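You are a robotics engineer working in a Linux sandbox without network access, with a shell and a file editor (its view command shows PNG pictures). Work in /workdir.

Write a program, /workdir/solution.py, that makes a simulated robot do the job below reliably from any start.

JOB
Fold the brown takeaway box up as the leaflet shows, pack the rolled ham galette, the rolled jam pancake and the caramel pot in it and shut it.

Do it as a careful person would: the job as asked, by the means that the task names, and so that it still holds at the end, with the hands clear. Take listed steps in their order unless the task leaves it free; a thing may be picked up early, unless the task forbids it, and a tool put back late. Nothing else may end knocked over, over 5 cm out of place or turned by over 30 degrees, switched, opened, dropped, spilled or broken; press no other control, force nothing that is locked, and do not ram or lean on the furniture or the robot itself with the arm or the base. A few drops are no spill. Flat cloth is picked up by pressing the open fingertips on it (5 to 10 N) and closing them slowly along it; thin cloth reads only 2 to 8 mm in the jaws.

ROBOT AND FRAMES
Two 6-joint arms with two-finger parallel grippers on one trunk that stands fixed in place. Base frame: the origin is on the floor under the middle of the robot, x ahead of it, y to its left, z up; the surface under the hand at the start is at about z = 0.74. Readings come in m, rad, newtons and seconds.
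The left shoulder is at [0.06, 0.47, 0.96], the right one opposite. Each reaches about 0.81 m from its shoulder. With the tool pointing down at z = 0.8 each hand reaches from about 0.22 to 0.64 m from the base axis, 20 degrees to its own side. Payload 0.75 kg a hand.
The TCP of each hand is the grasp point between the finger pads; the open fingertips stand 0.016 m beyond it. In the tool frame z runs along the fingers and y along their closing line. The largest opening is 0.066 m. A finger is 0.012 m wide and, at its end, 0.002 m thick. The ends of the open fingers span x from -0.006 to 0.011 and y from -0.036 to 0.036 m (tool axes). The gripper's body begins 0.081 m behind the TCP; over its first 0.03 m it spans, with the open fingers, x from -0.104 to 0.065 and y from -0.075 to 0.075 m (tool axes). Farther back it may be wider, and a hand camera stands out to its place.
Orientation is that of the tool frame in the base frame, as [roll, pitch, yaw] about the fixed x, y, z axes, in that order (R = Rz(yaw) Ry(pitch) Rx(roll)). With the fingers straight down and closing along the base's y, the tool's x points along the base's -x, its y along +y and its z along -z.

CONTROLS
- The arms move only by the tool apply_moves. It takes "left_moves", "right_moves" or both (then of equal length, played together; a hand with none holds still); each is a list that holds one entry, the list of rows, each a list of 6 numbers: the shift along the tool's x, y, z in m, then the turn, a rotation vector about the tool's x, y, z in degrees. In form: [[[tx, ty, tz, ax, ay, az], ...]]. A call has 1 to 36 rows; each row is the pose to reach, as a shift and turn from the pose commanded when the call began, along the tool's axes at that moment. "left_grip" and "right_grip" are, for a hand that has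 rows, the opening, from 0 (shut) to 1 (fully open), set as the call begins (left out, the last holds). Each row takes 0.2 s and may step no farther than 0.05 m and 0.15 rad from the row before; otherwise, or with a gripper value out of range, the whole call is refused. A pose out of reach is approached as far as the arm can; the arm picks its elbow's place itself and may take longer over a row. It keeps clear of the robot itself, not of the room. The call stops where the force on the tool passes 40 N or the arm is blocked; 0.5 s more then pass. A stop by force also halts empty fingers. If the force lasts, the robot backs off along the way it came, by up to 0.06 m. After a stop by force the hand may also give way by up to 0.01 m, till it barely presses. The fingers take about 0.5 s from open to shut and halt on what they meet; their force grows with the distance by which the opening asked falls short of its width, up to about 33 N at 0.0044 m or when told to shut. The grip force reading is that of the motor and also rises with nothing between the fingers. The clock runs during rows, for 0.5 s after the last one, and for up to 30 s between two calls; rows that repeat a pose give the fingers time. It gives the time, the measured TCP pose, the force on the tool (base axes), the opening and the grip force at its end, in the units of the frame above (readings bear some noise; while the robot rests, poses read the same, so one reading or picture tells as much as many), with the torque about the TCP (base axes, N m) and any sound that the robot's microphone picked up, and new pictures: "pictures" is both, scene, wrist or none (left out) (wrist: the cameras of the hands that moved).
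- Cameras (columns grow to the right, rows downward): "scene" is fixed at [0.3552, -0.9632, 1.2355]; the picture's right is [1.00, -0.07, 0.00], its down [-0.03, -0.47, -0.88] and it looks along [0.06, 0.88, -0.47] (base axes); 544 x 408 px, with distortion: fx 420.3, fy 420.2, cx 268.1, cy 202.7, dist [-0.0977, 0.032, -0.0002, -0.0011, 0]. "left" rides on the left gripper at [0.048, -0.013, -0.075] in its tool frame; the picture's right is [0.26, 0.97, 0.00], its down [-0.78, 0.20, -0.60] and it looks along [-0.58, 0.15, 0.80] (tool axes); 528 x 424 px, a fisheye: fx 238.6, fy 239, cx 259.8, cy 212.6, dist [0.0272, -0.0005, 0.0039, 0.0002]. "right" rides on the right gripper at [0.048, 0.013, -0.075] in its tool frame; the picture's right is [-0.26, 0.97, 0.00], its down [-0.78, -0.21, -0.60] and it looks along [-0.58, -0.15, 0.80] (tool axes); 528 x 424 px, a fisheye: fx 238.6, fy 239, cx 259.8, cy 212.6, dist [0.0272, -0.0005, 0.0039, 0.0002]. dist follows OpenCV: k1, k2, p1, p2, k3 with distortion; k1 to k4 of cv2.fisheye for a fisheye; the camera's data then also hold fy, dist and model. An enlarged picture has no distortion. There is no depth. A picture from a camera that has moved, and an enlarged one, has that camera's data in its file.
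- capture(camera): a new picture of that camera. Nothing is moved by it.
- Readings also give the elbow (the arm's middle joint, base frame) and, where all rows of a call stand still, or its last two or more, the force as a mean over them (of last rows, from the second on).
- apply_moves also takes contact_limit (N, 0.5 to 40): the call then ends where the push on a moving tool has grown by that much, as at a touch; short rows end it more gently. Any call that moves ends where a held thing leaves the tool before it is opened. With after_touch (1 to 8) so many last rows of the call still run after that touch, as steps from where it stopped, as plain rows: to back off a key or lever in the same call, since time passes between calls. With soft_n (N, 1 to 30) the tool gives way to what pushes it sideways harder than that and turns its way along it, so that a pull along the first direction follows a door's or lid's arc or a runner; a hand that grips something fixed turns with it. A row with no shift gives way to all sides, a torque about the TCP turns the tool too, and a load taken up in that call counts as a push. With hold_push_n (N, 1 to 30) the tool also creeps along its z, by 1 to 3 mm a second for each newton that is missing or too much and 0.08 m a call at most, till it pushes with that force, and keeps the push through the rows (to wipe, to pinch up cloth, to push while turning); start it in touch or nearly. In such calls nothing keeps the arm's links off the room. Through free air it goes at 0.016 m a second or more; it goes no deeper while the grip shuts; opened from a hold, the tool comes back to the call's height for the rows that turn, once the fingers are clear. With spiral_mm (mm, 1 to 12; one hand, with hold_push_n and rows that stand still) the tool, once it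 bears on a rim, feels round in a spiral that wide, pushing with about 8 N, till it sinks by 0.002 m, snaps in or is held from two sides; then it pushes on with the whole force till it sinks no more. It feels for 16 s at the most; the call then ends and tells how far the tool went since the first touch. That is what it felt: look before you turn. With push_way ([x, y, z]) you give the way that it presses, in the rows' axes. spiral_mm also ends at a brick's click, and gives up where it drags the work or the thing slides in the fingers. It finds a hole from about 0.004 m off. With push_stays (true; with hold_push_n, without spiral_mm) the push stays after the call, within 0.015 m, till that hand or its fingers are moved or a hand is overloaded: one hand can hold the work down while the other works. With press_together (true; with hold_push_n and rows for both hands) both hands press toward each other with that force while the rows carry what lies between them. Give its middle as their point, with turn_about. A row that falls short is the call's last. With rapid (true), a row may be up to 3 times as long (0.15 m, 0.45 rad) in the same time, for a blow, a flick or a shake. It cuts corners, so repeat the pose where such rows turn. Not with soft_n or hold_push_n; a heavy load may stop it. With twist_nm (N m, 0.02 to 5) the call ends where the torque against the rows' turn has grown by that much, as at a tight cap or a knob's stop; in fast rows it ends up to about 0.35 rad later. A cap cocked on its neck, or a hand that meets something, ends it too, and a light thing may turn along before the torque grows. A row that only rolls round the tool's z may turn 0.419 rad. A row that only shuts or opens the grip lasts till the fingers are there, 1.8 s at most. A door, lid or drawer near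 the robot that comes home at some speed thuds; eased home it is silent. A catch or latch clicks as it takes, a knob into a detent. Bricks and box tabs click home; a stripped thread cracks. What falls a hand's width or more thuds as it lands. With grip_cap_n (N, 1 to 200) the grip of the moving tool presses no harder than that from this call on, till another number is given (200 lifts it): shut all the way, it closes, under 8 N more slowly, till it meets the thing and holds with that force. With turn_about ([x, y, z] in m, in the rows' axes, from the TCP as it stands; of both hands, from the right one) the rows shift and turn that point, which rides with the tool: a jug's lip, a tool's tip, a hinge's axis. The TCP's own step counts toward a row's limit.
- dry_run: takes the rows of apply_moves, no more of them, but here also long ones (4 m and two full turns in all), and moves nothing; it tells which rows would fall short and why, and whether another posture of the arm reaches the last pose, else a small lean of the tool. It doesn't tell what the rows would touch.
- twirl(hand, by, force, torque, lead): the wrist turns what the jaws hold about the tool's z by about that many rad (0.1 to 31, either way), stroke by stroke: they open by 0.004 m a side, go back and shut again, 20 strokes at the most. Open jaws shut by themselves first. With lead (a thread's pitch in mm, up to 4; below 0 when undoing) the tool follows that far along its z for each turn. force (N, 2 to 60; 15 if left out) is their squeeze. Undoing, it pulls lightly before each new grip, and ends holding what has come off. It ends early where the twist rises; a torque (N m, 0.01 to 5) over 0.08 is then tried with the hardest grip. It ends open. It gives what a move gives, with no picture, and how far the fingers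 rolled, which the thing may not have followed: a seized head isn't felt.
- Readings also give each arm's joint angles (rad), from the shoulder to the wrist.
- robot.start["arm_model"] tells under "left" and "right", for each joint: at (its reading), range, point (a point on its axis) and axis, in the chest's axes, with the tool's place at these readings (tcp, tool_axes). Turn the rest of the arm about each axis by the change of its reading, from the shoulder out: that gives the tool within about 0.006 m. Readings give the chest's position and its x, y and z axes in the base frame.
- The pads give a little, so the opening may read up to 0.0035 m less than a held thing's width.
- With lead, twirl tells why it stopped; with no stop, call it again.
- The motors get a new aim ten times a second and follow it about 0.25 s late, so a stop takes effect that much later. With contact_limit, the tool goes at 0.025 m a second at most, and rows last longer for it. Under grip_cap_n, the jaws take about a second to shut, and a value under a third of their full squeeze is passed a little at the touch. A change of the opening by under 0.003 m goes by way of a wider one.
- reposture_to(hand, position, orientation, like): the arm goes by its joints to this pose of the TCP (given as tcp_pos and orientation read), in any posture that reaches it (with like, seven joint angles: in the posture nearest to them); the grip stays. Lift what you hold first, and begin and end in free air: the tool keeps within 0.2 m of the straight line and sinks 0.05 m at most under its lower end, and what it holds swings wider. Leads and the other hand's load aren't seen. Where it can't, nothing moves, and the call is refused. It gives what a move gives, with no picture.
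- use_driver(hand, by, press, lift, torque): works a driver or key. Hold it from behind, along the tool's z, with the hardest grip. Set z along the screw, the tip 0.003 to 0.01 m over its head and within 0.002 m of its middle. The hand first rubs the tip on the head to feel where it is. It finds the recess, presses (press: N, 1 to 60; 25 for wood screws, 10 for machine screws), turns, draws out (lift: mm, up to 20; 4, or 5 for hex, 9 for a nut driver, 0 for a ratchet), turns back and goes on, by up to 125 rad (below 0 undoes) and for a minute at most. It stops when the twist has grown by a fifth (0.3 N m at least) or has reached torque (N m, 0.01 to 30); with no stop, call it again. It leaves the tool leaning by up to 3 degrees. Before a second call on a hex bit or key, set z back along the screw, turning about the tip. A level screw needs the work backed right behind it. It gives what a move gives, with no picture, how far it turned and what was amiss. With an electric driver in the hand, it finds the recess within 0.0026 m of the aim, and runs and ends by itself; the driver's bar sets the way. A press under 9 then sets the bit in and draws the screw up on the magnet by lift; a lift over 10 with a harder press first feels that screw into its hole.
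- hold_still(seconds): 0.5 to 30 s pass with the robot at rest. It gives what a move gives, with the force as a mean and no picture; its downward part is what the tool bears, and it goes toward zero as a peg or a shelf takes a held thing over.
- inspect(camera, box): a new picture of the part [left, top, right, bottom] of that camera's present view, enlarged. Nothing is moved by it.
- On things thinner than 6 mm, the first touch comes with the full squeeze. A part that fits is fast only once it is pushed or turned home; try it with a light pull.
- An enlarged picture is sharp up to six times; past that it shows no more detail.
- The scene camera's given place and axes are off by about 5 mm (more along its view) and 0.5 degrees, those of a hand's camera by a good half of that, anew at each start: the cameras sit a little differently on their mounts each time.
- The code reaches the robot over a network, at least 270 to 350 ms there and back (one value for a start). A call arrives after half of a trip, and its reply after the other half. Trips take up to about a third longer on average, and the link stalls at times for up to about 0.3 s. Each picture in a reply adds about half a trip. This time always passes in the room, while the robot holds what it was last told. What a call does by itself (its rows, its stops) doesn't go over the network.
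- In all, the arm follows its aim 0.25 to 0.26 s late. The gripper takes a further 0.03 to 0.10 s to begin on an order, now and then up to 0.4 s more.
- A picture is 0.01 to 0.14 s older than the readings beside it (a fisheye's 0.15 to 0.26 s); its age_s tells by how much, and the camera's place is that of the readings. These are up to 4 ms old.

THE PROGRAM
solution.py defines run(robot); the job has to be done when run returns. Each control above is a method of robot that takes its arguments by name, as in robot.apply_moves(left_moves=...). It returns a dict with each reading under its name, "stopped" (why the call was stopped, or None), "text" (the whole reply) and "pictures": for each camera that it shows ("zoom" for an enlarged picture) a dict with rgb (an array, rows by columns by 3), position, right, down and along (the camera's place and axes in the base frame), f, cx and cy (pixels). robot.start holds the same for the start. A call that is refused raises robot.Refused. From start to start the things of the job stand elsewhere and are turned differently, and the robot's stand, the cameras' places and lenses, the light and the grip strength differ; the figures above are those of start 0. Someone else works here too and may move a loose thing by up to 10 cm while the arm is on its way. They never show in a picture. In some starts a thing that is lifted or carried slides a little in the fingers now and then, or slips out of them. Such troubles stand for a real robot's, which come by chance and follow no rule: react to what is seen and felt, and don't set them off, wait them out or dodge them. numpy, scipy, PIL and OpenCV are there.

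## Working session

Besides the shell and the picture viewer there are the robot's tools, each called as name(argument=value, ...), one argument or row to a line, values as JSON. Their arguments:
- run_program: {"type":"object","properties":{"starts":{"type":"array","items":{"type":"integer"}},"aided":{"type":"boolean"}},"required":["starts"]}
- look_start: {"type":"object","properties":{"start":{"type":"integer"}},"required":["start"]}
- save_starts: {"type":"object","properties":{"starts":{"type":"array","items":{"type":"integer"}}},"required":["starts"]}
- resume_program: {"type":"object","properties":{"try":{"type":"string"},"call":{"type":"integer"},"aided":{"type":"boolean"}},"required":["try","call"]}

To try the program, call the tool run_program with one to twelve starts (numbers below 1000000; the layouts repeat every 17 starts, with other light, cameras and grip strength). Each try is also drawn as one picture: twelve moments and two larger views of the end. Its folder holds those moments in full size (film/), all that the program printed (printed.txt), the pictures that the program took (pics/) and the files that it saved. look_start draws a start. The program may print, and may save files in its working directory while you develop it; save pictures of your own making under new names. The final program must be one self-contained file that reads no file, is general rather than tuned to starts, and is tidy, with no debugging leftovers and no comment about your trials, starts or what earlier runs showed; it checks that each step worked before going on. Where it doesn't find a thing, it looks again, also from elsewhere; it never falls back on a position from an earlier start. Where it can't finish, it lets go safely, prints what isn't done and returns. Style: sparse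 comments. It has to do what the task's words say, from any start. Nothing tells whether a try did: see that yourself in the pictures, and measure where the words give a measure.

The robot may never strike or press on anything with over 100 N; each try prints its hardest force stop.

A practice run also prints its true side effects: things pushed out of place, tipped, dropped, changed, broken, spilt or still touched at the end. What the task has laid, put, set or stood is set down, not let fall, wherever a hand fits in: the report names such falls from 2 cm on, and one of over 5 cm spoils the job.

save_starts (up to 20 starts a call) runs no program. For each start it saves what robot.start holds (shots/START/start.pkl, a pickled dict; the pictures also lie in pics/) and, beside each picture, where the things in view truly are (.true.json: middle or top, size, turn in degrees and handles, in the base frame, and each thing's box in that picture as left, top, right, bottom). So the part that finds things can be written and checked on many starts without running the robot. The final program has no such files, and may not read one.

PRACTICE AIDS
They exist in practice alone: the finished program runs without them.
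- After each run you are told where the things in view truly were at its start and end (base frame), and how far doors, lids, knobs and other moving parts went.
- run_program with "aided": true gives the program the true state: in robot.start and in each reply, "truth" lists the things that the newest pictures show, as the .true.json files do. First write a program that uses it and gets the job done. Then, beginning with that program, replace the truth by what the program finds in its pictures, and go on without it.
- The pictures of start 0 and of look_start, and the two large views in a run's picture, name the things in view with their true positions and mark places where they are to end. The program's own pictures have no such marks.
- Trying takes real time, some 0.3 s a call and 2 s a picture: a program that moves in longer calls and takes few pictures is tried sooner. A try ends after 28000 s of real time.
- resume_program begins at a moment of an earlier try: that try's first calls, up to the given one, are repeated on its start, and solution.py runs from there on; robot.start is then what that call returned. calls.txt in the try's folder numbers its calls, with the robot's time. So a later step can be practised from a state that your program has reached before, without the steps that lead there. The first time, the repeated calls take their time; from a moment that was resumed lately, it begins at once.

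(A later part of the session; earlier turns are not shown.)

```bash
cd /workdir && ls && cat fin.sh && cat mk.sh && cat exp.py && wc -l core.py sight.py watch.py steps.py food.py job.py dev.py
```

```text
bak
bb.sh
bench.py
bshow.py
cal.pkl
calib.pkl
core.py
cv.py
dev.py
ex.py
exp.py
fb.py
fin.sh
flat.py
food.py
hold.py
job.py
kin.py
l2.sh
last.sh
lg.py
lib0.py
lv.py
mk.sh
mo.py
mont.py
o.sh
off.py
pics
rect0.py
runs
s.sh
shots
sight.py
solution.py
start0
steps.py
stiff.py
sub.py
t.py
t2.py
t3.py
t4.py
t5.py
t6.py
t7.py
vis.py
watch.py
z.sh
cd /workdir; cat core.py sight.py watch.py steps.py food.py job.py | grep -v '^ *self\.mark(\|^ *print("D' | python3 -c "
import sys,re
s=sys.stdin.read(); s=re.sub(r'except Stopped as why:(\n +(self.withdraw|end =))',r'except Stopped:\1',s); open('solution.py','w').write(s)"
python3 -c "import solution"; python3 -m pyflakes solution.py 2>/dev/null; wc -l solution.py
cd /workdir; cat core.py sight.py watch.py steps.py food.py job.py dev.py exp.py > solution.py; DRY="${1:-[12]}" python3 -c "import solution; solution.dry()" 2>&1 | grep -E '!!|   q |Error|Failed|solution.py", line |^D ' | cut -c1-200
MARK=()
def go(b):
    b.resume('076_start57',351); seq(b,'fill')
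  303 core.py
  325 sight.py
  200 watch.py
  385 steps.py
  273 food.py
  227 job.py
  172 dev.py
 1885 total
```

```bash
cd /workdir && cat food.py job.py
```

```text
def placed(place, pose, height=0.0, tilt=0.0):
    """A tool pose given in the frame of a thing that lies at this place."""
    B = rz(place[2]) @ rx(tilt)
    return np.array([*place[:2], TABLE + height]) + B @ pose[0], B @ pose[1]


def grasp(offset, lean, jaws):
    R = tool(jaws, lean)
    return np.array([offset, 0, 3.5 + 5 * np.sin(rad(lean))]) / 1000 - R @ TIP, R


def wrap(angle, period=2 * np.pi):
    return (angle + period / 2) % period - period / 2


def aligned(name, place, like):
    return np.append(place[:2], like[2] + (name != "pot") * wrap(place[2] - like[2], np.pi))


def alike(place, other, tolerance):
    return place is not None and np.linalg.norm((place - other) * [1, 1, 0.06]) < tolerance


class Packer(Folder):
    """Moves the food with the left hand."""

    def __init__(self, robot):
        super().__init__(robot)
        self.regrips = []

    def find_food(self, names, views=()):
        """Looks from one place after the other (x, y, jaw bearing, lean) till each of these things has been seen."""
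        lookouts = [(0.36, 0.24, 90, 0), (0.6, 0.24, 270, -32), (0.36, 0.04, 90, 0), (0.5, 0.32, 0, 0),
                    (0.33, 0.26, 0, 0), (0.45, 0.1, -70, -20), (0.42, 0.12, 160, 0)]
        views, newest = list(views), views
        while True:
            for some in filter(None, (newest, views)):
                mosaic = Mosaic(some, self.shape, (0.16, -0.3), (0.84, 0.56))
                places = {name: mosaic.find(name, *self.food.get(name, [])[2:]) for name in names}
                self.food.update({name: place for name, place in places.items() if place is not None})
                names = [name for name in names if places[name] is None]
            if not names:
                return mosaic
            if not lookouts:
                raise Failed(f"the {names[0]} was not found")
            x, y, *posture = lookouts.pop(0)
            self.rise("left", 150)
            self.swing({"left": (np.array([x, y, TABLE + 0.22]), tool(*posture))}, grip={"left": OPENING}, wait=1)
            newest = [self.look("left")]
            views += newest

    def spot(self, name, place, lift=0.0):
        """Where the left camera sees the thing round this place, if it does."""
        seen = Mosaic([self.look("left")], self.shape, place[:2] - 0.17, place[:2] + 0.17, lift).find(name, place[2])
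        return seen if seen is None else aligned(name, seen, place)

    def look_again(self, name):
        """Whether the thing still lies where it was thought to."""
        old, arm = self.food[name], self.arms["left"]
        new = self.spot(name, old)
        if new is None:
            pose = arm.pose(arm.aim)
            self.find_food([name])
            self.swing({"left": pose})
            new = aligned(name, self.food[name], old)
        self.food[name] = new
        return alike(new, old, 0.012)

    def obstacles(self, but):
        things = [food_points(name, place) for name, place in self.food.items() if name != but]
        return KDTree(np.vstack([*things, card_points(self.shape), box_points(self.shape)[:, 1]]))

    def fits(self, pose, width, obstacles):
        arm = self.arms["left"]
        q = arm.solve(*pose)
        if arm.room(q) < 0.04 or q[4] < 0.12:
            return False
        *centres, radii = arm.balls(q, width).T
        above_platform = np.hypot(np.maximum(centres[0] - 0.185, 0), np.maximum(centres[2] - 0.845, 0))
        return ((obstacles.query(np.transpose(centres))[0] - radii).min() > -0.002 and (above_platform > radii).all()
                and (centres[2] - radii)[2 * len(FINGER):].min() > TABLE + 0.012)

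    def stretch(self, pose):
        arm = self.arms["left"]
        return 1000 * max(np.linalg.norm(pose[0] - arm.tool * pose[1][:, 2] - arm.shoulder) - 0.55, 0)

    def grasps(self, name, obstacles):
        """The ways to take the thing, best first: cost, turn of the thing's frame, and the tool's pose in that frame."""
        turns, offsets = (range(0, 360, 15), [0]) if name == "pot" else ((0, 180), (0, 15, 30, 42))
        stages = (0, OPENING), (0, 2 * FOODS[name][1]), (0.09, OPENING)
        for offset, lean in sorted(product(offsets, range(0, 57, 8)), key=sum):
            for turn, jaws in product(rad(turns), (90, 270)):
                place, hold = self.food[name] + [0, 0, turn], grasp(offset - 0.1 * lean, lean, jaws)
                if all(self.fits(placed(place, hold, z), width, obstacles) for z, width in stages):
                    yield offset + lean + self.stretch(placed(place, hold)), turn, hold

    def plan(self, name, goals):
        """How to bring the thing to the first of the goals (place, height, tilt) that the arm can serve."""
        obstacles = self.obstacles(name)
        grasps = list(islice(self.grasps(name, obstacles), 200))
        width = 2 * FOODS[name][1] + 0.005
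        for place, height, tilt in goals:
            options = []
            for (cost, turn, hold), half in product(grasps, (0, np.pi)):
                begin = self.food[name] + [0, 0, turn]
                way = wrap(place[2] + half - begin[2])
                end = np.array([*place[:2], begin[2] + way])
                options.append((cost + 5 * abs(way) + self.stretch(placed(end, hold)), turn, hold, begin, end))
            for _, turn, hold, begin, end in sorted(options, key=lambda option: option[0]):
                lean = tilt * np.cos(end[2] - place[2])
                if (self.fits(placed(end, hold, height, lean), width, obstacles)
                        and all(self.fits(placed(p, hold, 0.08), width, obstacles) for p in np.linspace(begin, end, 40))):
                    return turn, hold, end, height, lean

    def follow_box(self, *places):
        """Measures the box anew; its contents and the given places move along with it."""
        before, inside = self.box, list(filter(self.packed, FOODS))
        self.locate()
        moved = lambda place: rz(self.box[2] - before[2]) @ (place - before) + self.box
        self.food.update({name: moved(self.food[name]) for name in inside})
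        return list(map(moved, places))

    def slide(self, name, place, lift):
        """By how much the carried thing has slid along the pads, beyond what does no harm."""
        seen = self.spot(name, place, lift)
        if alike(seen, place, 0.022):
            along = rz(place[2]) @ U
            distance = (seen - place) @ along
            return along * (distance - np.clip(distance, -0.006, 0.006))
        if seen is not None or name != "pot" and self.regrips.count(name) < 2:
            self.regrips.append(name)
            raise Stopped(f"the {name} is not held well")
        return 0

    def reach_for(self, name, turn, hold):
        """Brings the open fingers down to just above the thing; tells whether it is still there."""
        pose = lambda z: placed(self.food[name] + [0, 0, turn], hold, z)
        self.rise("left", 100)
        for _ in range(2):
            self.swing({"left": pose(0.09)}, grip={"left": OPENING}, wait=1)
            if not self.look_again(name):
                return False
            self.move({"left": pose(0.028)}, free=True, wait=1)
            if alike(self.spot(name, self.food[name]), self.food[name], 0.018):
                break
        return True

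    def carry(self, name, turn, hold, end, height, tilt):
        h, size = "left", 2 * FOODS[name][1]
        holding = lambda: self.width(h) > size - 0.022
        if not self.reach_for(name, turn, hold):
            return
        begin = self.food[name] + [0, 0, turn]
        way, things = np.linspace(begin, end, 10), self.obstacles(name).data
        passed = KDTree(np.vstack([food_points(name, p) for p in way])[:, :2]).query(things[:, :2])[0] < 0.02
        lift = things[passed, 2].max(initial=TABLE) - TABLE + 0.016
        self.move({h: [placed(begin, hold, z) for z in (0.004, 0)]}, step=0.008)
        self.move({h: placed(begin, hold)}, grip={h: 0}, grip_cap_n=12, wait=4)
        self.mark("gripped", h)
        clear = 0.014
        try:
            if not holding():
                raise Stopped(f"the {name} was missed")
            self.move({h: placed(begin, hold, clear)}, carrying=True, wait=2)
            self.slide(name, begin, clear)
            clear = lift + 0.005
            self.move({h: [placed(p, hold, lift, t) for p, t in zip(way, np.linspace(0, tilt, 10))]}, carrying=True, free=True)
            if height:
                end, = self.follow_box(end)
            grip = end - self.slide(name, way[-1], lift)
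            self.mark("over", h)
            self.move({h: [placed(grip, hold, z, tilt) for z in (lift, height + 0.008, height + 0.002, height)]},
                      carrying=True, step=0.01)
        except Stopped as why:
            print("D carry stop", why)
            end = np.append(self.arms[h].tip()[:2], end[2])
            if holding():
                end = begin
                self.rise(h, 1000 * clear + 4)
                self.move({h: [placed(begin, hold, z) for z in (clear, 0.008, 0)]}, step=0.012)
        self.mark("down", h)
        self.food[name] = end
        self.move({h: self.arms[h].pose(self.arms[h].aim)}, grip={h: size + 0.007}, grip_cap_n=200, wait=2)
        self.rise(h, 95)
        self.rise(h, 115, grip={h: OPENING}, wait=1)
        self.look_again(name)

    def rake(self, name):
        """Hooks the shut fingers behind the nearer end of a thing that is out of reach and draws it in."""
        h, place, obstacles = "left", self.food[name], self.obstacles(name)
        half, wide, height = FOODS[name]
        home = unit((self.arms[h].shoulder - [*place[:2], 0]) * [1, 1, 0]) @ rz(place[2])
        pull = home if name == "pot" else V * np.sign(home[1])
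        hook = U * np.sign(home[0]) * (half - wide) - pull * (wide + 0.016) + UP * height / 2
        for lean in range(28, 57, 4):
            R = rz(np.arctan2(home[1], home[0])) @ tool(270, lean)
            path = [placed(place, (hook + d - R @ TIP, R)) for d in (0.03 * UP, 0 * UP, 0.04 * pull, 0.04 * pull + 0.05 * home)]
            if all(self.fits(pose, 0, obstacles) for pose in path[:3]):
                self.rise(h, 100)
                self.swing({h: (path[0][0] - 0.08 * path[0][1][:, 2], path[0][1])}, grip={h: 0})
                self.move({h: path}, step=0.008)
                self.mark("raked", h)
                self.rise(h, 130, grip={h: OPENING}, wait=1)
                return self.look_again(name)
        raise Failed(f"the {name} is out of reach")

    def nudge(self, name):
        """Pushes in the end of a thing that has come to rest on the box's rim."""
        arm, points = self.arms["left"], self.local(food_points(name, self.food[name]))[:, :2]
        end = points[np.argsort((np.abs(points) - [94, 80]).max(1))[-14:]].mean(0)
        goal = np.clip(end, -np.array([76, 60]), [76, 60])
        start = end + 40 * unit(end - goal)
        for lean in range(0, 46, 15):
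            path = [self.at((*uv, z), tool(90, -lean / 2, lean)) for uv, z in ((start, 110), (start, 62), (goal, 62), (goal, 115))]
            if min(arm.room(arm.solve(p, R)) for p, R, _ in path) > 0.1:
                break
        self.rise("left", 110)
        self.swing({"left": path[0]}, grip={"left": 0})
        self.move({"left": path}, step=0.008)
        self.rise("left", 115, grip={"left": OPENING}, wait=2)
        self.follow_box()
        self.look_again(name)

    def gap(self, name, spot):
        """Distance to the other food if the thing lay at this spot."""
        others = np.vstack([food_points(n, p) for n, p in self.food.items() if n != name])
        return KDTree(others[:, :2]).query(food_points(name, spot)[:, :2])[0].min()

    def park(self, name, taken, limit):
        """Lays the thing on bare table within easy reach, clear of the taken points and of the other food."""
        here = self.food[name]
        far = lambda spot: np.linalg.norm(spot[:2] - self.arms["left"].shoulder[:2])
        grid = product(np.arange(0.28, 0.62, 0.015), np.arange(0.09, 0.4, 0.015), rad(range(0, 180, 30)))
        spots = [np.array(spot) for spot in grid if far(spot) < limit]
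        spots.sort(key=lambda p: np.linalg.norm(p[:2] - here[:2]) + 0.02 * abs(wrap(p[2] - here[2], np.pi)) + 2 * max(far(p), 0.52))

        def free(spot, room):
            points = food_points(name, spot)[:, :2]
            return self.table.query(points)[0].max() < 0.004 and taken.query(points)[0].min() > 0.022 and self.gap(name, spot) > room

        plan = self.plan(name, islice(((spot, 0, 0) for room in (0.04, 0.025) for spot in spots if free(spot, room)), 30))
        if plan:
            self.carry(name, *plan)
        else:
            self.rake(name)

    def clear_table(self, taken):
        for _ in range(12):
            names = [name for name, place in self.food.items() if taken.query(food_points(name, place)[:, :2])[0].min() < 0.015]
            if not names:
                return
            self.park(names[0], taken, 0.6)
        raise Failed("the food could not be moved out of the way")

    def packed(self, name):
        u, v, _ = self.local(food_points(name, self.food[name])).T
        return np.abs(u).max() < 98 and -90 < v.min() and v.max() < 83

    def pack(self, name):
        """One move of the thing: into the box, or else to a place from where that can be done."""
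        side = {"galette": 1, "pancake": -1, "pot": 0}[name]
        grid = product(range(-51, 52, 17), [-4] if side else range(-45, 46, 15))
        goals = [(rz(self.box[2]) @ (u / 1000, v / 1000, np.pi / 2 * abs(side)) + self.box, 0.003 + abs(side * u) / 17000,
                  -abs(side) * rad(u / 5)) for u, v in sorted(grid, key=lambda p: np.hypot(p[0] - 51 * side, p[1]))]
        plan = self.plan(name, [goal for goal in goals if self.gap(name, goal[0]) > 0.002] or goals)
        if plan:
            self.carry(name, *plan)
        elif np.abs(self.local(self.food[name])[:2]).max() < 95:
            self.nudge(name)
        else:
            self.park(name, KDTree(card_points(self.shape)[:, :2] + [0, 0.025]), 0.53)


PACKING = (0.365, -0.03, 0)


class Job(Packer):
    def set_up(self):
        self.anchor()
        mosaic = self.find_food(FOODS, self.survey())
        borne = np.vstack([food_points(*item) for item in self.food.items()])[:, :2]
        # The floor looks like the table top, so the table is trusted only as near to the robot as things lie on it.
        edge = min(borne[:, 0].min(), self.box[0] - 0.115)
        self.table = KDTree(mosaic.xy[mosaic.bare(borne) & (mosaic.xy[..., 0] > edge)])
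        room = box_points(self.shape)[..., 0].max()
        self.stations = {1: [0.355, -0.125, 0], -1: [np.clip(room - 0.112, 0.41, 0.425), -0.125, rad(-7)]}

    def make_room(self):
        self.swing({"right": (np.array([0.33, -0.33, TABLE + 0.17]), tool(180, 0, -10))})
        stops = [self.box, self.stations[1], self.stations[-1]]
        card = card_points(0 * self.shape)
        swept = [card @ rz(p[2]).T + p for a, b in zip(stops, stops[1:]) for p in np.linspace(a, b, 8)]
        lane = np.mgrid[0.268:0.32:0.01, 0:0.21:0.01, 0:1].reshape(3, -1).T
        self.clear_table(KDTree(np.vstack([*swept, lane])[:, :2]))
        self.rise("left", 130)
        self.swing({"left": (np.array([0.36, 0.07, TABLE + 0.16]), tool(0, 0, 12))})

    def repeat(self, action, done, *outcomes, tries=4):
        """Does the action and looks at the box, till it is seen to have worked."""
        for _ in range(tries):
            try:
                action()
                self.review(*outcomes)
            except Stopped as why:
                print("D stop", why)
                self.withdraw()
                self.review({}, *outcomes)
            if done():
                return
        raise Failed("the card does not stay as folded")

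    def hold(self, hand, take, place):
        """Brings the box to a place by one of its walls and presses it down there."""
        if not self.holds(hand):
            take()
        for tolerance in (0.004, 0.015, 0.015):
            if not self.near(place, tolerance):
                self.drag(hand, place)
            self.move({hand: (*self.arms[hand].pose(), -13 * UP)}, wait=1)
            self.locate()
            if self.holds(hand) and self.near(place, 0.015):
                return
        raise Stopped("the box does not follow the hand")

    def hold_side(self, s, *place):
        self.hold("right", lambda: self.take_side(s), place)

    def hold_front(self, *place):
        self.hold("left", self.take_front, place)

    def fetch_blank(self):
        """Ends with the far back ear pinched and the blank at its station."""
        arm = self.arms["right"]
        for _ in range(4):
            self.make_room()
            p, R, _ = self.at((126, -104, 0), tool(180, 5))
            if p[0] > 0.29 and arm.room(arm.solve(p, R)) > 0.1:
                break
            self.sweep_blank(np.append([0.49, -0.2] - p[:2], 0))
            self.review()
        self.pinch_far_ear()
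        self.drag("right", self.stations[1])
        self.locate()
        if not self.near(self.stations[1], 0.03):
            raise Stopped("the blank does not follow the hand")

    def side(self, s):
        station = self.stations[s]

        def start():
            if s > 0:
                self.fetch_blank()
            else:
                if self.box[0] < station[0] - 0.004 or not self.near(station, 0.025):
                    self.hold_side(1, *station)
                # The hand works close to the robot's body here, so a further attempt is made farther out.
                station[0] += 0.005
                self.press_floor()
                self.let_go("right", 0.04)
                self.pinch_near_ear()
                self.stand_by("left")
            self.start_side(s)

        def fold():
            self.press_floor()
            self.fold_side(s)

        self.repeat(start, lambda: self.angle("side", s) > 15, {("side", s): 25}, tries=6)
        self.repeat(fold, lambda: self.angle("side", s) > 55, {("side", s): 70})

    def front_ear(self, s):
        def fold():
            self.hold_side(-1, 0.365, -0.125, 0)
            self.fold_ear("left", s, 1, tool(0, 0, 38), 151 - 13 * s)

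        self.repeat(fold, lambda: self.angle("ear", s, 1) > 50, {("ear", s, 1): 75 - 9 * s})

    def front_wall(self):
        def fold():
            self.hold_side(-1, 0.365, -0.125, 0)
            self.raise_front()

        self.repeat(fold, lambda: self.angle("front") > 28, {"front": 40})

    def inner_wall(self):
        def fold():
            self.hold_side(-1, 0.38, -0.07, 0)
            self.lean_side(-1, 94)
            self.roll_front()
            self.seat_front()

        def seat():
            self.take_front(14)
            self.seat_front()

        sprung = dict(zip(TRAY, (50, 48, 48, 73, 73, 76, 78)))
        self.repeat(fold, lambda: self.clicks >= 2 or self.angle("front") > 78, dict.fromkeys(TRAY, 90), sprung)
        self.locked = TRAY
        if self.clicks < 2:
            with suppress(Failed):
                self.repeat(seat, lambda: self.clicks >= 2, tries=2)

    def back_ear(self, s):
        def fold():
            self.hold_front(*PACKING)
            self.fold_ear("right", s, -1, tool(180, 0, -25), 172)

        self.repeat(fold, lambda: self.angle("ear", s, -1) > 60, {("ear", s, -1): 90})

    def back_wall(self):
        def fold():
            self.hold_front(*PACKING)
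            self.shape[SLOT["back"]] = 32
            self.raise_back()

        self.repeat(fold, lambda: self.lid_angle() > 22, {"back": 32})

    def wing(self, s):
        def fold():
            self.hold_front(*(PACKING if s > 0 else (0.387, -0.03, 0.1)))
            self.fold_wing(s)

        self.repeat(fold, lambda: self.angle("wing", s) > 87, {"back": 38, ("wing", s): 98})

    def tuck(self):
        def fold():
            self.hold_front(*PACKING)
            self.fold_tuck()

        self.repeat(fold, lambda: self.angle("tuck") > 35, {"back": 26, "lid": 8, "tuck": 53})

    def take_stock(self):
        if not self.near(PACKING, 0.02):
            self.hold_front(*PACKING)
        if self.holds("left"):
            self.let_go("left", 0.03)
        self.review()
        with suppress(Failed):
            self.find_food(FOODS)

    def fill(self):
        self.take_stock()
        for _ in range(24):
            if not self.near(PACKING, 0.02):
                self.take_stock()
            if all(map(self.packed, FOODS)):
                self.follow_box()
                for name in FOODS:
                    self.look_again(name)
            names = [name for name in FOODS if not self.packed(name)]
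            if not names:
                return
            self.pack(names[0])
        raise Failed("the food could not be brought into the box")

    def close(self):
        def fold():
            self.hold_front(*PACKING)
            self.shut()

        shut, sprung = ({"back": a, "lid": b, "tuck": c} for a, b, c in ((90, 90, 90), (48, 44, 55)))
        self.repeat(fold, lambda: self.angle("back") + self.angle("lid") > 160, shut, sprung)
        for _ in range(3):
            if self.lid_gap() < 4:
                return
            self.press_lid()
        raise Failed("the lid stays ajar")

    def attempt(self, stage):
        for _ in range(3):
            try:
                return stage()
            except Stopped as why:
                print("D stage stop", why)
                self.withdraw()
        stage()

    def stages(self):
        both = lambda what, step: [(what, lambda s=s: step(s)) for s in (1, -1)]
        return [("finding the box and the food", self.set_up), *both("sides", self.side), *both("front ears", self.front_ear),
                ("front wall", self.front_wall), ("inner wall", self.inner_wall), *both("back ears", self.back_ear),
                ("back wall", self.back_wall), *both("lid wings", self.wing), ("lid flap", self.tuck),
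                ("packing the food", self.fill), ("shutting the lid", self.close)]


def run(robot):
    job = Job(robot)
    stages = job.stages()
    try:
        while stages:
            job.attempt(stages[0][1])
            stages.pop(0)
        if job.clicks < 2:
            print("The inner wall's tabs were not heard to click home.")
    except (Failed, robot.Refused) as why:
        print(f"Gave up: {why}. Not done: {', '.join(dict(stages))}.")
        with suppress(robot.Refused):
            job.withdraw()
```

```bash
cd /workdir && cat core.py
```

```text
import re
from contextlib import suppress
from itertools import count, islice, product

import cv2
import numpy as np
from scipy.optimize import least_squares
from scipy.spatial import KDTree
from scipy.spatial.transform import Rotation

HANDS = ("left", "right")
UP = np.array([0.0, 0.0, 1.0])
OPENING = 0.066
TIP = np.array([0.0025, 0.0, 0.016])
STIFFNESS = np.array([350.0, 250.0, 250.0, 80.0, 110.0, 30.0])


class Failed(Exception):
    pass


class Stopped(Failed):
    pass


def unit(v):
    v = np.asarray(v, float)
    return v / np.linalg.norm(v)


def rot(v):
    return cv2.Rodrigues(np.asarray(v, float))[0]


def log(R):
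    return Rotation.from_matrix(R).as_rotvec()


def rx(a):
    c, s = np.cos(a), np.sin(a)
    return np.array([[1, 0, 0], [0, c, -s], [0, s, c]])


def ry(a):
    c, s = np.cos(a), np.sin(a)
    return np.array([[c, 0, s], [0, 1, 0], [-s, 0, c]])


def rz(a):
    c, s = np.cos(a), np.sin(a)
    return np.array([[c, -s, 0], [s, c, 0], [0, 0, 1]])


def frame(z, y):
    z = unit(z)
    y = unit(y - z * (z @ y))
    return np.column_stack([np.cross(y, z), y, z])


def read_pose(reply, hand):
    R = Rotation.from_euler("xyz", reply[hand + "_orientation"]).as_matrix()
    return np.array(reply[hand + "_tcp_pos"], float), R


def hand_balls():
    """Spheres (tool frame) that cover the gripper's body, its cameras and the wrist."""
    balls = [(x, y, -93, 14) for x in (-8, 8) for y in range(-63, 64, 18)]
    balls += [(0, 0, z, 36) for z in range(-125, -215, -25)]
    balls += [(50, y, -82, 18) for y in (-12, 12)]
    balls += [(x, y, -115, 22) for x in (-45, -68, -90) for y in (-6, 6)]
    return np.array(balls) / 1000


def finger_balls():
    """Spheres that cover the finger on the tool's +y, from its pad outward."""
    balls = []
    for back in (6, 14, 24, 36, 50, 66, 82):
        r = min(1.5 + 0.47 * back, 26) / 2
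        half = min(5.5 + 0.34 * back, 27)
        balls += [(x + 2.5 * (back < 40), r, 16 - back, r) for x in (r - half, 0, half - r)]
    return np.array(balls) / 1000


BODY, FINGER = hand_balls(), finger_balls()


class Arm:
    """Kinematics, calibration and servo state of one arm."""

    def __init__(self, start, hand):
        model = start["arm_model"][hand]
        P = np.array(model["point"])
        self.hand = hand
        self.shoulder = P[1] + np.round(start["chest position"], 3)
        self.upper = np.linalg.norm(P[3] - P[1])
        self.fore = np.linalg.norm(P[5] - P[3])
        self.tool = np.linalg.norm(model["tcp"] - P[5])
        out = unit((P[5] - P[1]) * [1, 1, 0])
        self.limits = np.delete(model["range"], 2, 0)
        self.bend = np.arctan2((P[3] - P[1]) @ out, (P[3] - P[1])[2]) - model["at"][1]
        # joint zeros (6), camera mount (6), arm base (6)
        self.cal = np.zeros(18)
        self.bias = np.zeros(6)
        self.grey = None
        self.width = start[hand + "_gripper_width"]
        self.q = self.ik(*read_pose(start, hand))
        self.stay()

    def stay(self):
        self.aim, self.way = self.q, np.zeros(6)
        self.order(self.q, np.zeros(3))

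    def chain(self, q):
        A = rz(q[0])
        elbow = self.shoulder + A @ ry(q[1] + self.bend)[:, 2] * self.upper
        F = A @ ry(q[1] + q[2])
        wrist = elbow + F[:, 2] * self.fore
        R = F @ rz(q[3]) @ ry(q[4]) @ rz(q[5])
        return wrist + R[:, 2] * self.tool, R, elbow, wrist

    def ik(self, p, R):
        a, b = self.upper, self.fore
        d = p - R[:, 2] * self.tool - self.shoulder
        drop = np.arccos(d[2] / np.linalg.norm(d))
        L = min(np.linalg.norm(d), a + b - 1e-5)
        upper = drop - np.arccos((a * a + L * L - b * b) / (2 * a * L))
        fore = drop + np.arccos((b * b + L * L - a * a) / (2 * b * L))
        waist = np.arctan2(d[1], d[0])
        M = (rz(waist) @ ry(fore)).T @ R
        return np.array([waist, upper - self.bend, fore - upper + self.bend, np.arctan2(M[1, 2], M[0, 2]),
                         np.arccos(np.clip(M[2, 2], -1, 1)), np.arctan2(M[2, 1], -M[2, 0])])

    def pose(self, q=None, cal=None):
        """Where the TCP truly is at these joint readings."""
        cal = self.cal if cal is None else cal
        p, R = self.chain((self.q if q is None else q) + cal[:6])[:2]
        B = rot(cal[12:15])
        return B @ (p - self.shoulder) + self.shoulder + cal[15:], B @ R

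    def tip(self, q=None):
        p, R = self.pose(q)
        return p + R @ TIP

    def solve(self, p, R):
        B = rot(self.cal[12:15]).T
        return self.ik(B @ (p - self.shoulder - self.cal[15:]) + self.shoulder, B @ R) - self.cal[:6]

    def balls(self, q, width):
        p, R = self.pose(q)
        finger = FINGER + [0, width / 2, 0, 0]
        hand = np.vstack([finger, finger * [1, -1, 1, 1], BODY])
        hand[:, :3] = hand[:, :3] @ R.T + p
        elbow, wrist = self.chain(q + self.cal[:6])[2:]
        return np.vstack([hand, np.column_stack([np.linspace(elbow, wrist, 9), np.full(9, 0.036)])])

    def room(self, q):
        """Least distance of the joints from their limits and from the stretched elbow."""
        return min((q - self.limits[:, 0]).min(), (self.limits[:, 1] - q).min(), q[2] - self.bend - 0.2)

    def lead(self, q, way):
        """How far the command has to run ahead of the joints against friction, sag and the push."""
        p, R, elbow, wrist = self.chain(q)
        out = rz(q[0])[:, 0]
        e, w, t = ((x - self.shoulder) @ out for x in (elbow, wrist, wrist + 0.07 * R[:, 2]))
        load = 9.8 * np.array([0, 0.91 * e + 0.375 * w + 0.75 * t, 0.375 * (w - e) + 0.75 * (t - e), 0, 0, 0])
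        friction = np.array([2, 4.2 + 1.45 * load[1], 7.3, 3.5, 3.5, 3.5])
        side = rz(q[0])[:, 1]
        F = rz(q[0]) @ ry(q[1] + q[2])
        axes = np.array([UP, side, side, F[:, 2], F @ rz(q[3])[:, 1], R[:, 2]])
        levers = p + R @ TIP - np.array([self.shoulder, self.shoulder, elbow, wrist, wrist, wrist])
        give = np.cross(axes, levers) @ self.push / STIFFNESS
        return 1e-3 * (friction * way - 2.8 * load) + self.bias + give

    def order(self, q, push):
        self.way = np.clip(self.way + (q - self.aim) / 0.0015, -1, 1)
        self.aim, self.push = q, push
        self.cmd = self.chain(q + self.lead(q, self.way))[:2]
        return self.cmd


class Hands:
    """Moves both arms along paths of true poses."""

    def __init__(self, robot):
        self.robot = robot
        self.arms = {h: Arm(robot.start, h) for h in HANDS}
        self.reply = robot.start
        self.clicks = 0

    def call(self, name, **args):
        reply = getattr(self.robot, name)(**args)
        self.clicks += str(reply.get("heard")).count("click")
        if "left_tcp_pos" in reply:
            self.reply = reply
            for hand, arm in self.arms.items():
                arm.q = arm.ik(*read_pose(reply, hand))
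        return reply

    def anchor(self):
        """Rows are relative to the robot's last command; at the start and after a stop this makes that command known."""
        for hand, arm in self.arms.items():
            angles = Rotation.from_matrix(arm.cmd[1]).as_euler("xyz")
            try:
                for _ in range(3):
                    if not self.call("reposture_to", hand=hand, position=arm.cmd[0].tolist(), orientation=angles.tolist(),
                                     like=self.reply[hand + "_joint angles"])["stopped"]:
                        break
            except self.robot.Refused:
                arm.cmd = read_pose(self.reply, hand)

    def halt(self, hands, why):
        for h in hands:
            self.arms[h].stay()
        self.anchor()
        raise Stopped(why)

    def move(self, paths, step=0.02, turn=0.1, **args):
        """Straight lines through (position, axes[, push]); the hands pass their n-th poses together."""
        paths = {h: p if isinstance(p, list) else [p] for h, p in paths.items()}
        at = {h: (*a.pose(a.aim), a.push) for h, a in self.arms.items()}
        rows = {h: [] for h in paths}
        for i in range(max(map(len, paths.values()))):
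            to = {h: (*p[min(i, len(p) - 1)], np.zeros(3))[:3] for h, p in paths.items()}
            legs = {h: (to[h][0] - at[h][0], log(at[h][1].T @ to[h][1]), to[h][2] - at[h][2]) for h in paths}
            n = max((np.linalg.norm(leg, axis=1) / [step, turn, 6.0]).max() for leg in legs.values())
            n = max(1, int(np.ceil(n - 1e-6)))
            for h, (d, w, df) in legs.items():
                p, R, f = at[h]
                rows[h] += [(self.arms[h].solve(p + d * t, R @ rot(w * t)), f + df * t) for t in np.arange(1, n + 1) / n]
            at = to
        return self.play(rows, **args)

    def swing(self, goals, **args):
        """Straight lines of the fingertips through free air; the wrist turns by its joints."""
        ends = {h: self.arms[h].solve(*g[:2]) for h, g in goals.items()}
        tips = {h: (self.arms[h].tip(self.arms[h].aim), g[0] + g[1] @ TIP) for h, g in goals.items()}
        n = 2 + int(max(max(np.abs(ends[h] - self.arms[h].aim)[[0, 3, 4, 5]].sum() / 0.12,
                            np.linalg.norm(tips[h][1] - tips[h][0]) / 0.03) for h in goals))
        rows = {h: [] for h in goals}
        for h, (a, b) in tips.items():
            arm = self.arms[h]
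            for t in np.append(np.arange(1, n) / n, [1 - 0.3 / n, 1]):
                R = arm.pose(arm.aim + (ends[h] - arm.aim) * t)[1]
                rows[h].append((arm.solve(a + (b - a) * t - R @ TIP, R), np.zeros(3)))
        return self.play(rows, free=True, **args)

    def play(self, rows, wait=0, free=False, grip=None, **args):
        length = max(map(len, rows.values())) + wait
        rows = {h: r + [r[-1]] * (length - len(r)) for h, r in rows.items()}
        for h, r in rows.items():
            if min(self.arms[h].room(q) for q, _ in r) < 0:
                raise Stopped(f"the {h} arm does not reach that far")
        begin = {h: self.arms[h].cmd for h in rows}
        orders = {h: [] for h in rows}
        for i in range(length):
            legs = {}
            for h in rows:
                p0, R0 = self.arms[h].cmd
                p, R = self.arms[h].order(*rows[h][i])
                legs[h] = p0, R0, p - p0, log(R0.T @ R)
            n = 1 + int(max((np.linalg.norm(leg[2:], axis=1) / [0.048, 0.145]).max() for leg in legs.values()))
            for h, (p0, R0, d, w) in legs.items():
                orders[h] += [(p0 + d * t, R0 @ rot(w * t)) for t in np.arange(1, n + 1) / n]
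        for h, width in (grip or {}).items():
            self.arms[h].width = width
            args[h + "_grip"] = float(np.clip(width / OPENING, 0, 1))
        reply = self.send(begin, orders, **args)
        if free:
            for h in rows:
                arm = self.arms[h]
                if np.linalg.norm(arm.tip() - arm.tip(arm.aim)) > 0.018:
                    self.halt(rows, f"something is in the {h} hand's way")
                arm.bias += 0.6 * np.clip(arm.aim - arm.q, -0.012, 0.012)
        return reply

    def send(self, begin, orders, carrying=False, pictures=None, **args):
        """Card that leaves the fingers while it is folded is no reason to stop, unless it was being carried."""
        for calls in count():
            request = dict(args)
            left = max(map(len, orders.values()))
            if pictures and left <= 36:
                request["pictures"] = pictures
            for h, (p0, R0) in begin.items():
                request[h + "_moves"] = [[np.append(R0.T @ (p - p0), np.degrees(log(R0.T @ R))).tolist()
                                          for p, R in orders[h][:36]]]
            reply = self.call("apply_moves", **request)
            stop, done = reply["stopped"], min(left, 36)
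            if "out of reach" in reply["text"] or stop and ("held thing" not in stop or carrying or calls > 12):
                self.halt(orders, stop or "a pose was out of reach")
            if stop and (row := re.search(r"row (\d+)", stop)):
                done = max(int(row[1]) - 1, 1)
            for h in orders:
                self.arms[h].cmd = orders[h][done - 1]
            if stop:
                self.anchor()
                done -= 1
            if done == left:
                return reply
            begin = {h: self.arms[h].cmd for h in orders}
            orders = {h: rows[done:] for h, rows in orders.items()}

    def width(self, hand):
        return self.reply[hand + "_gripper_width"]
```

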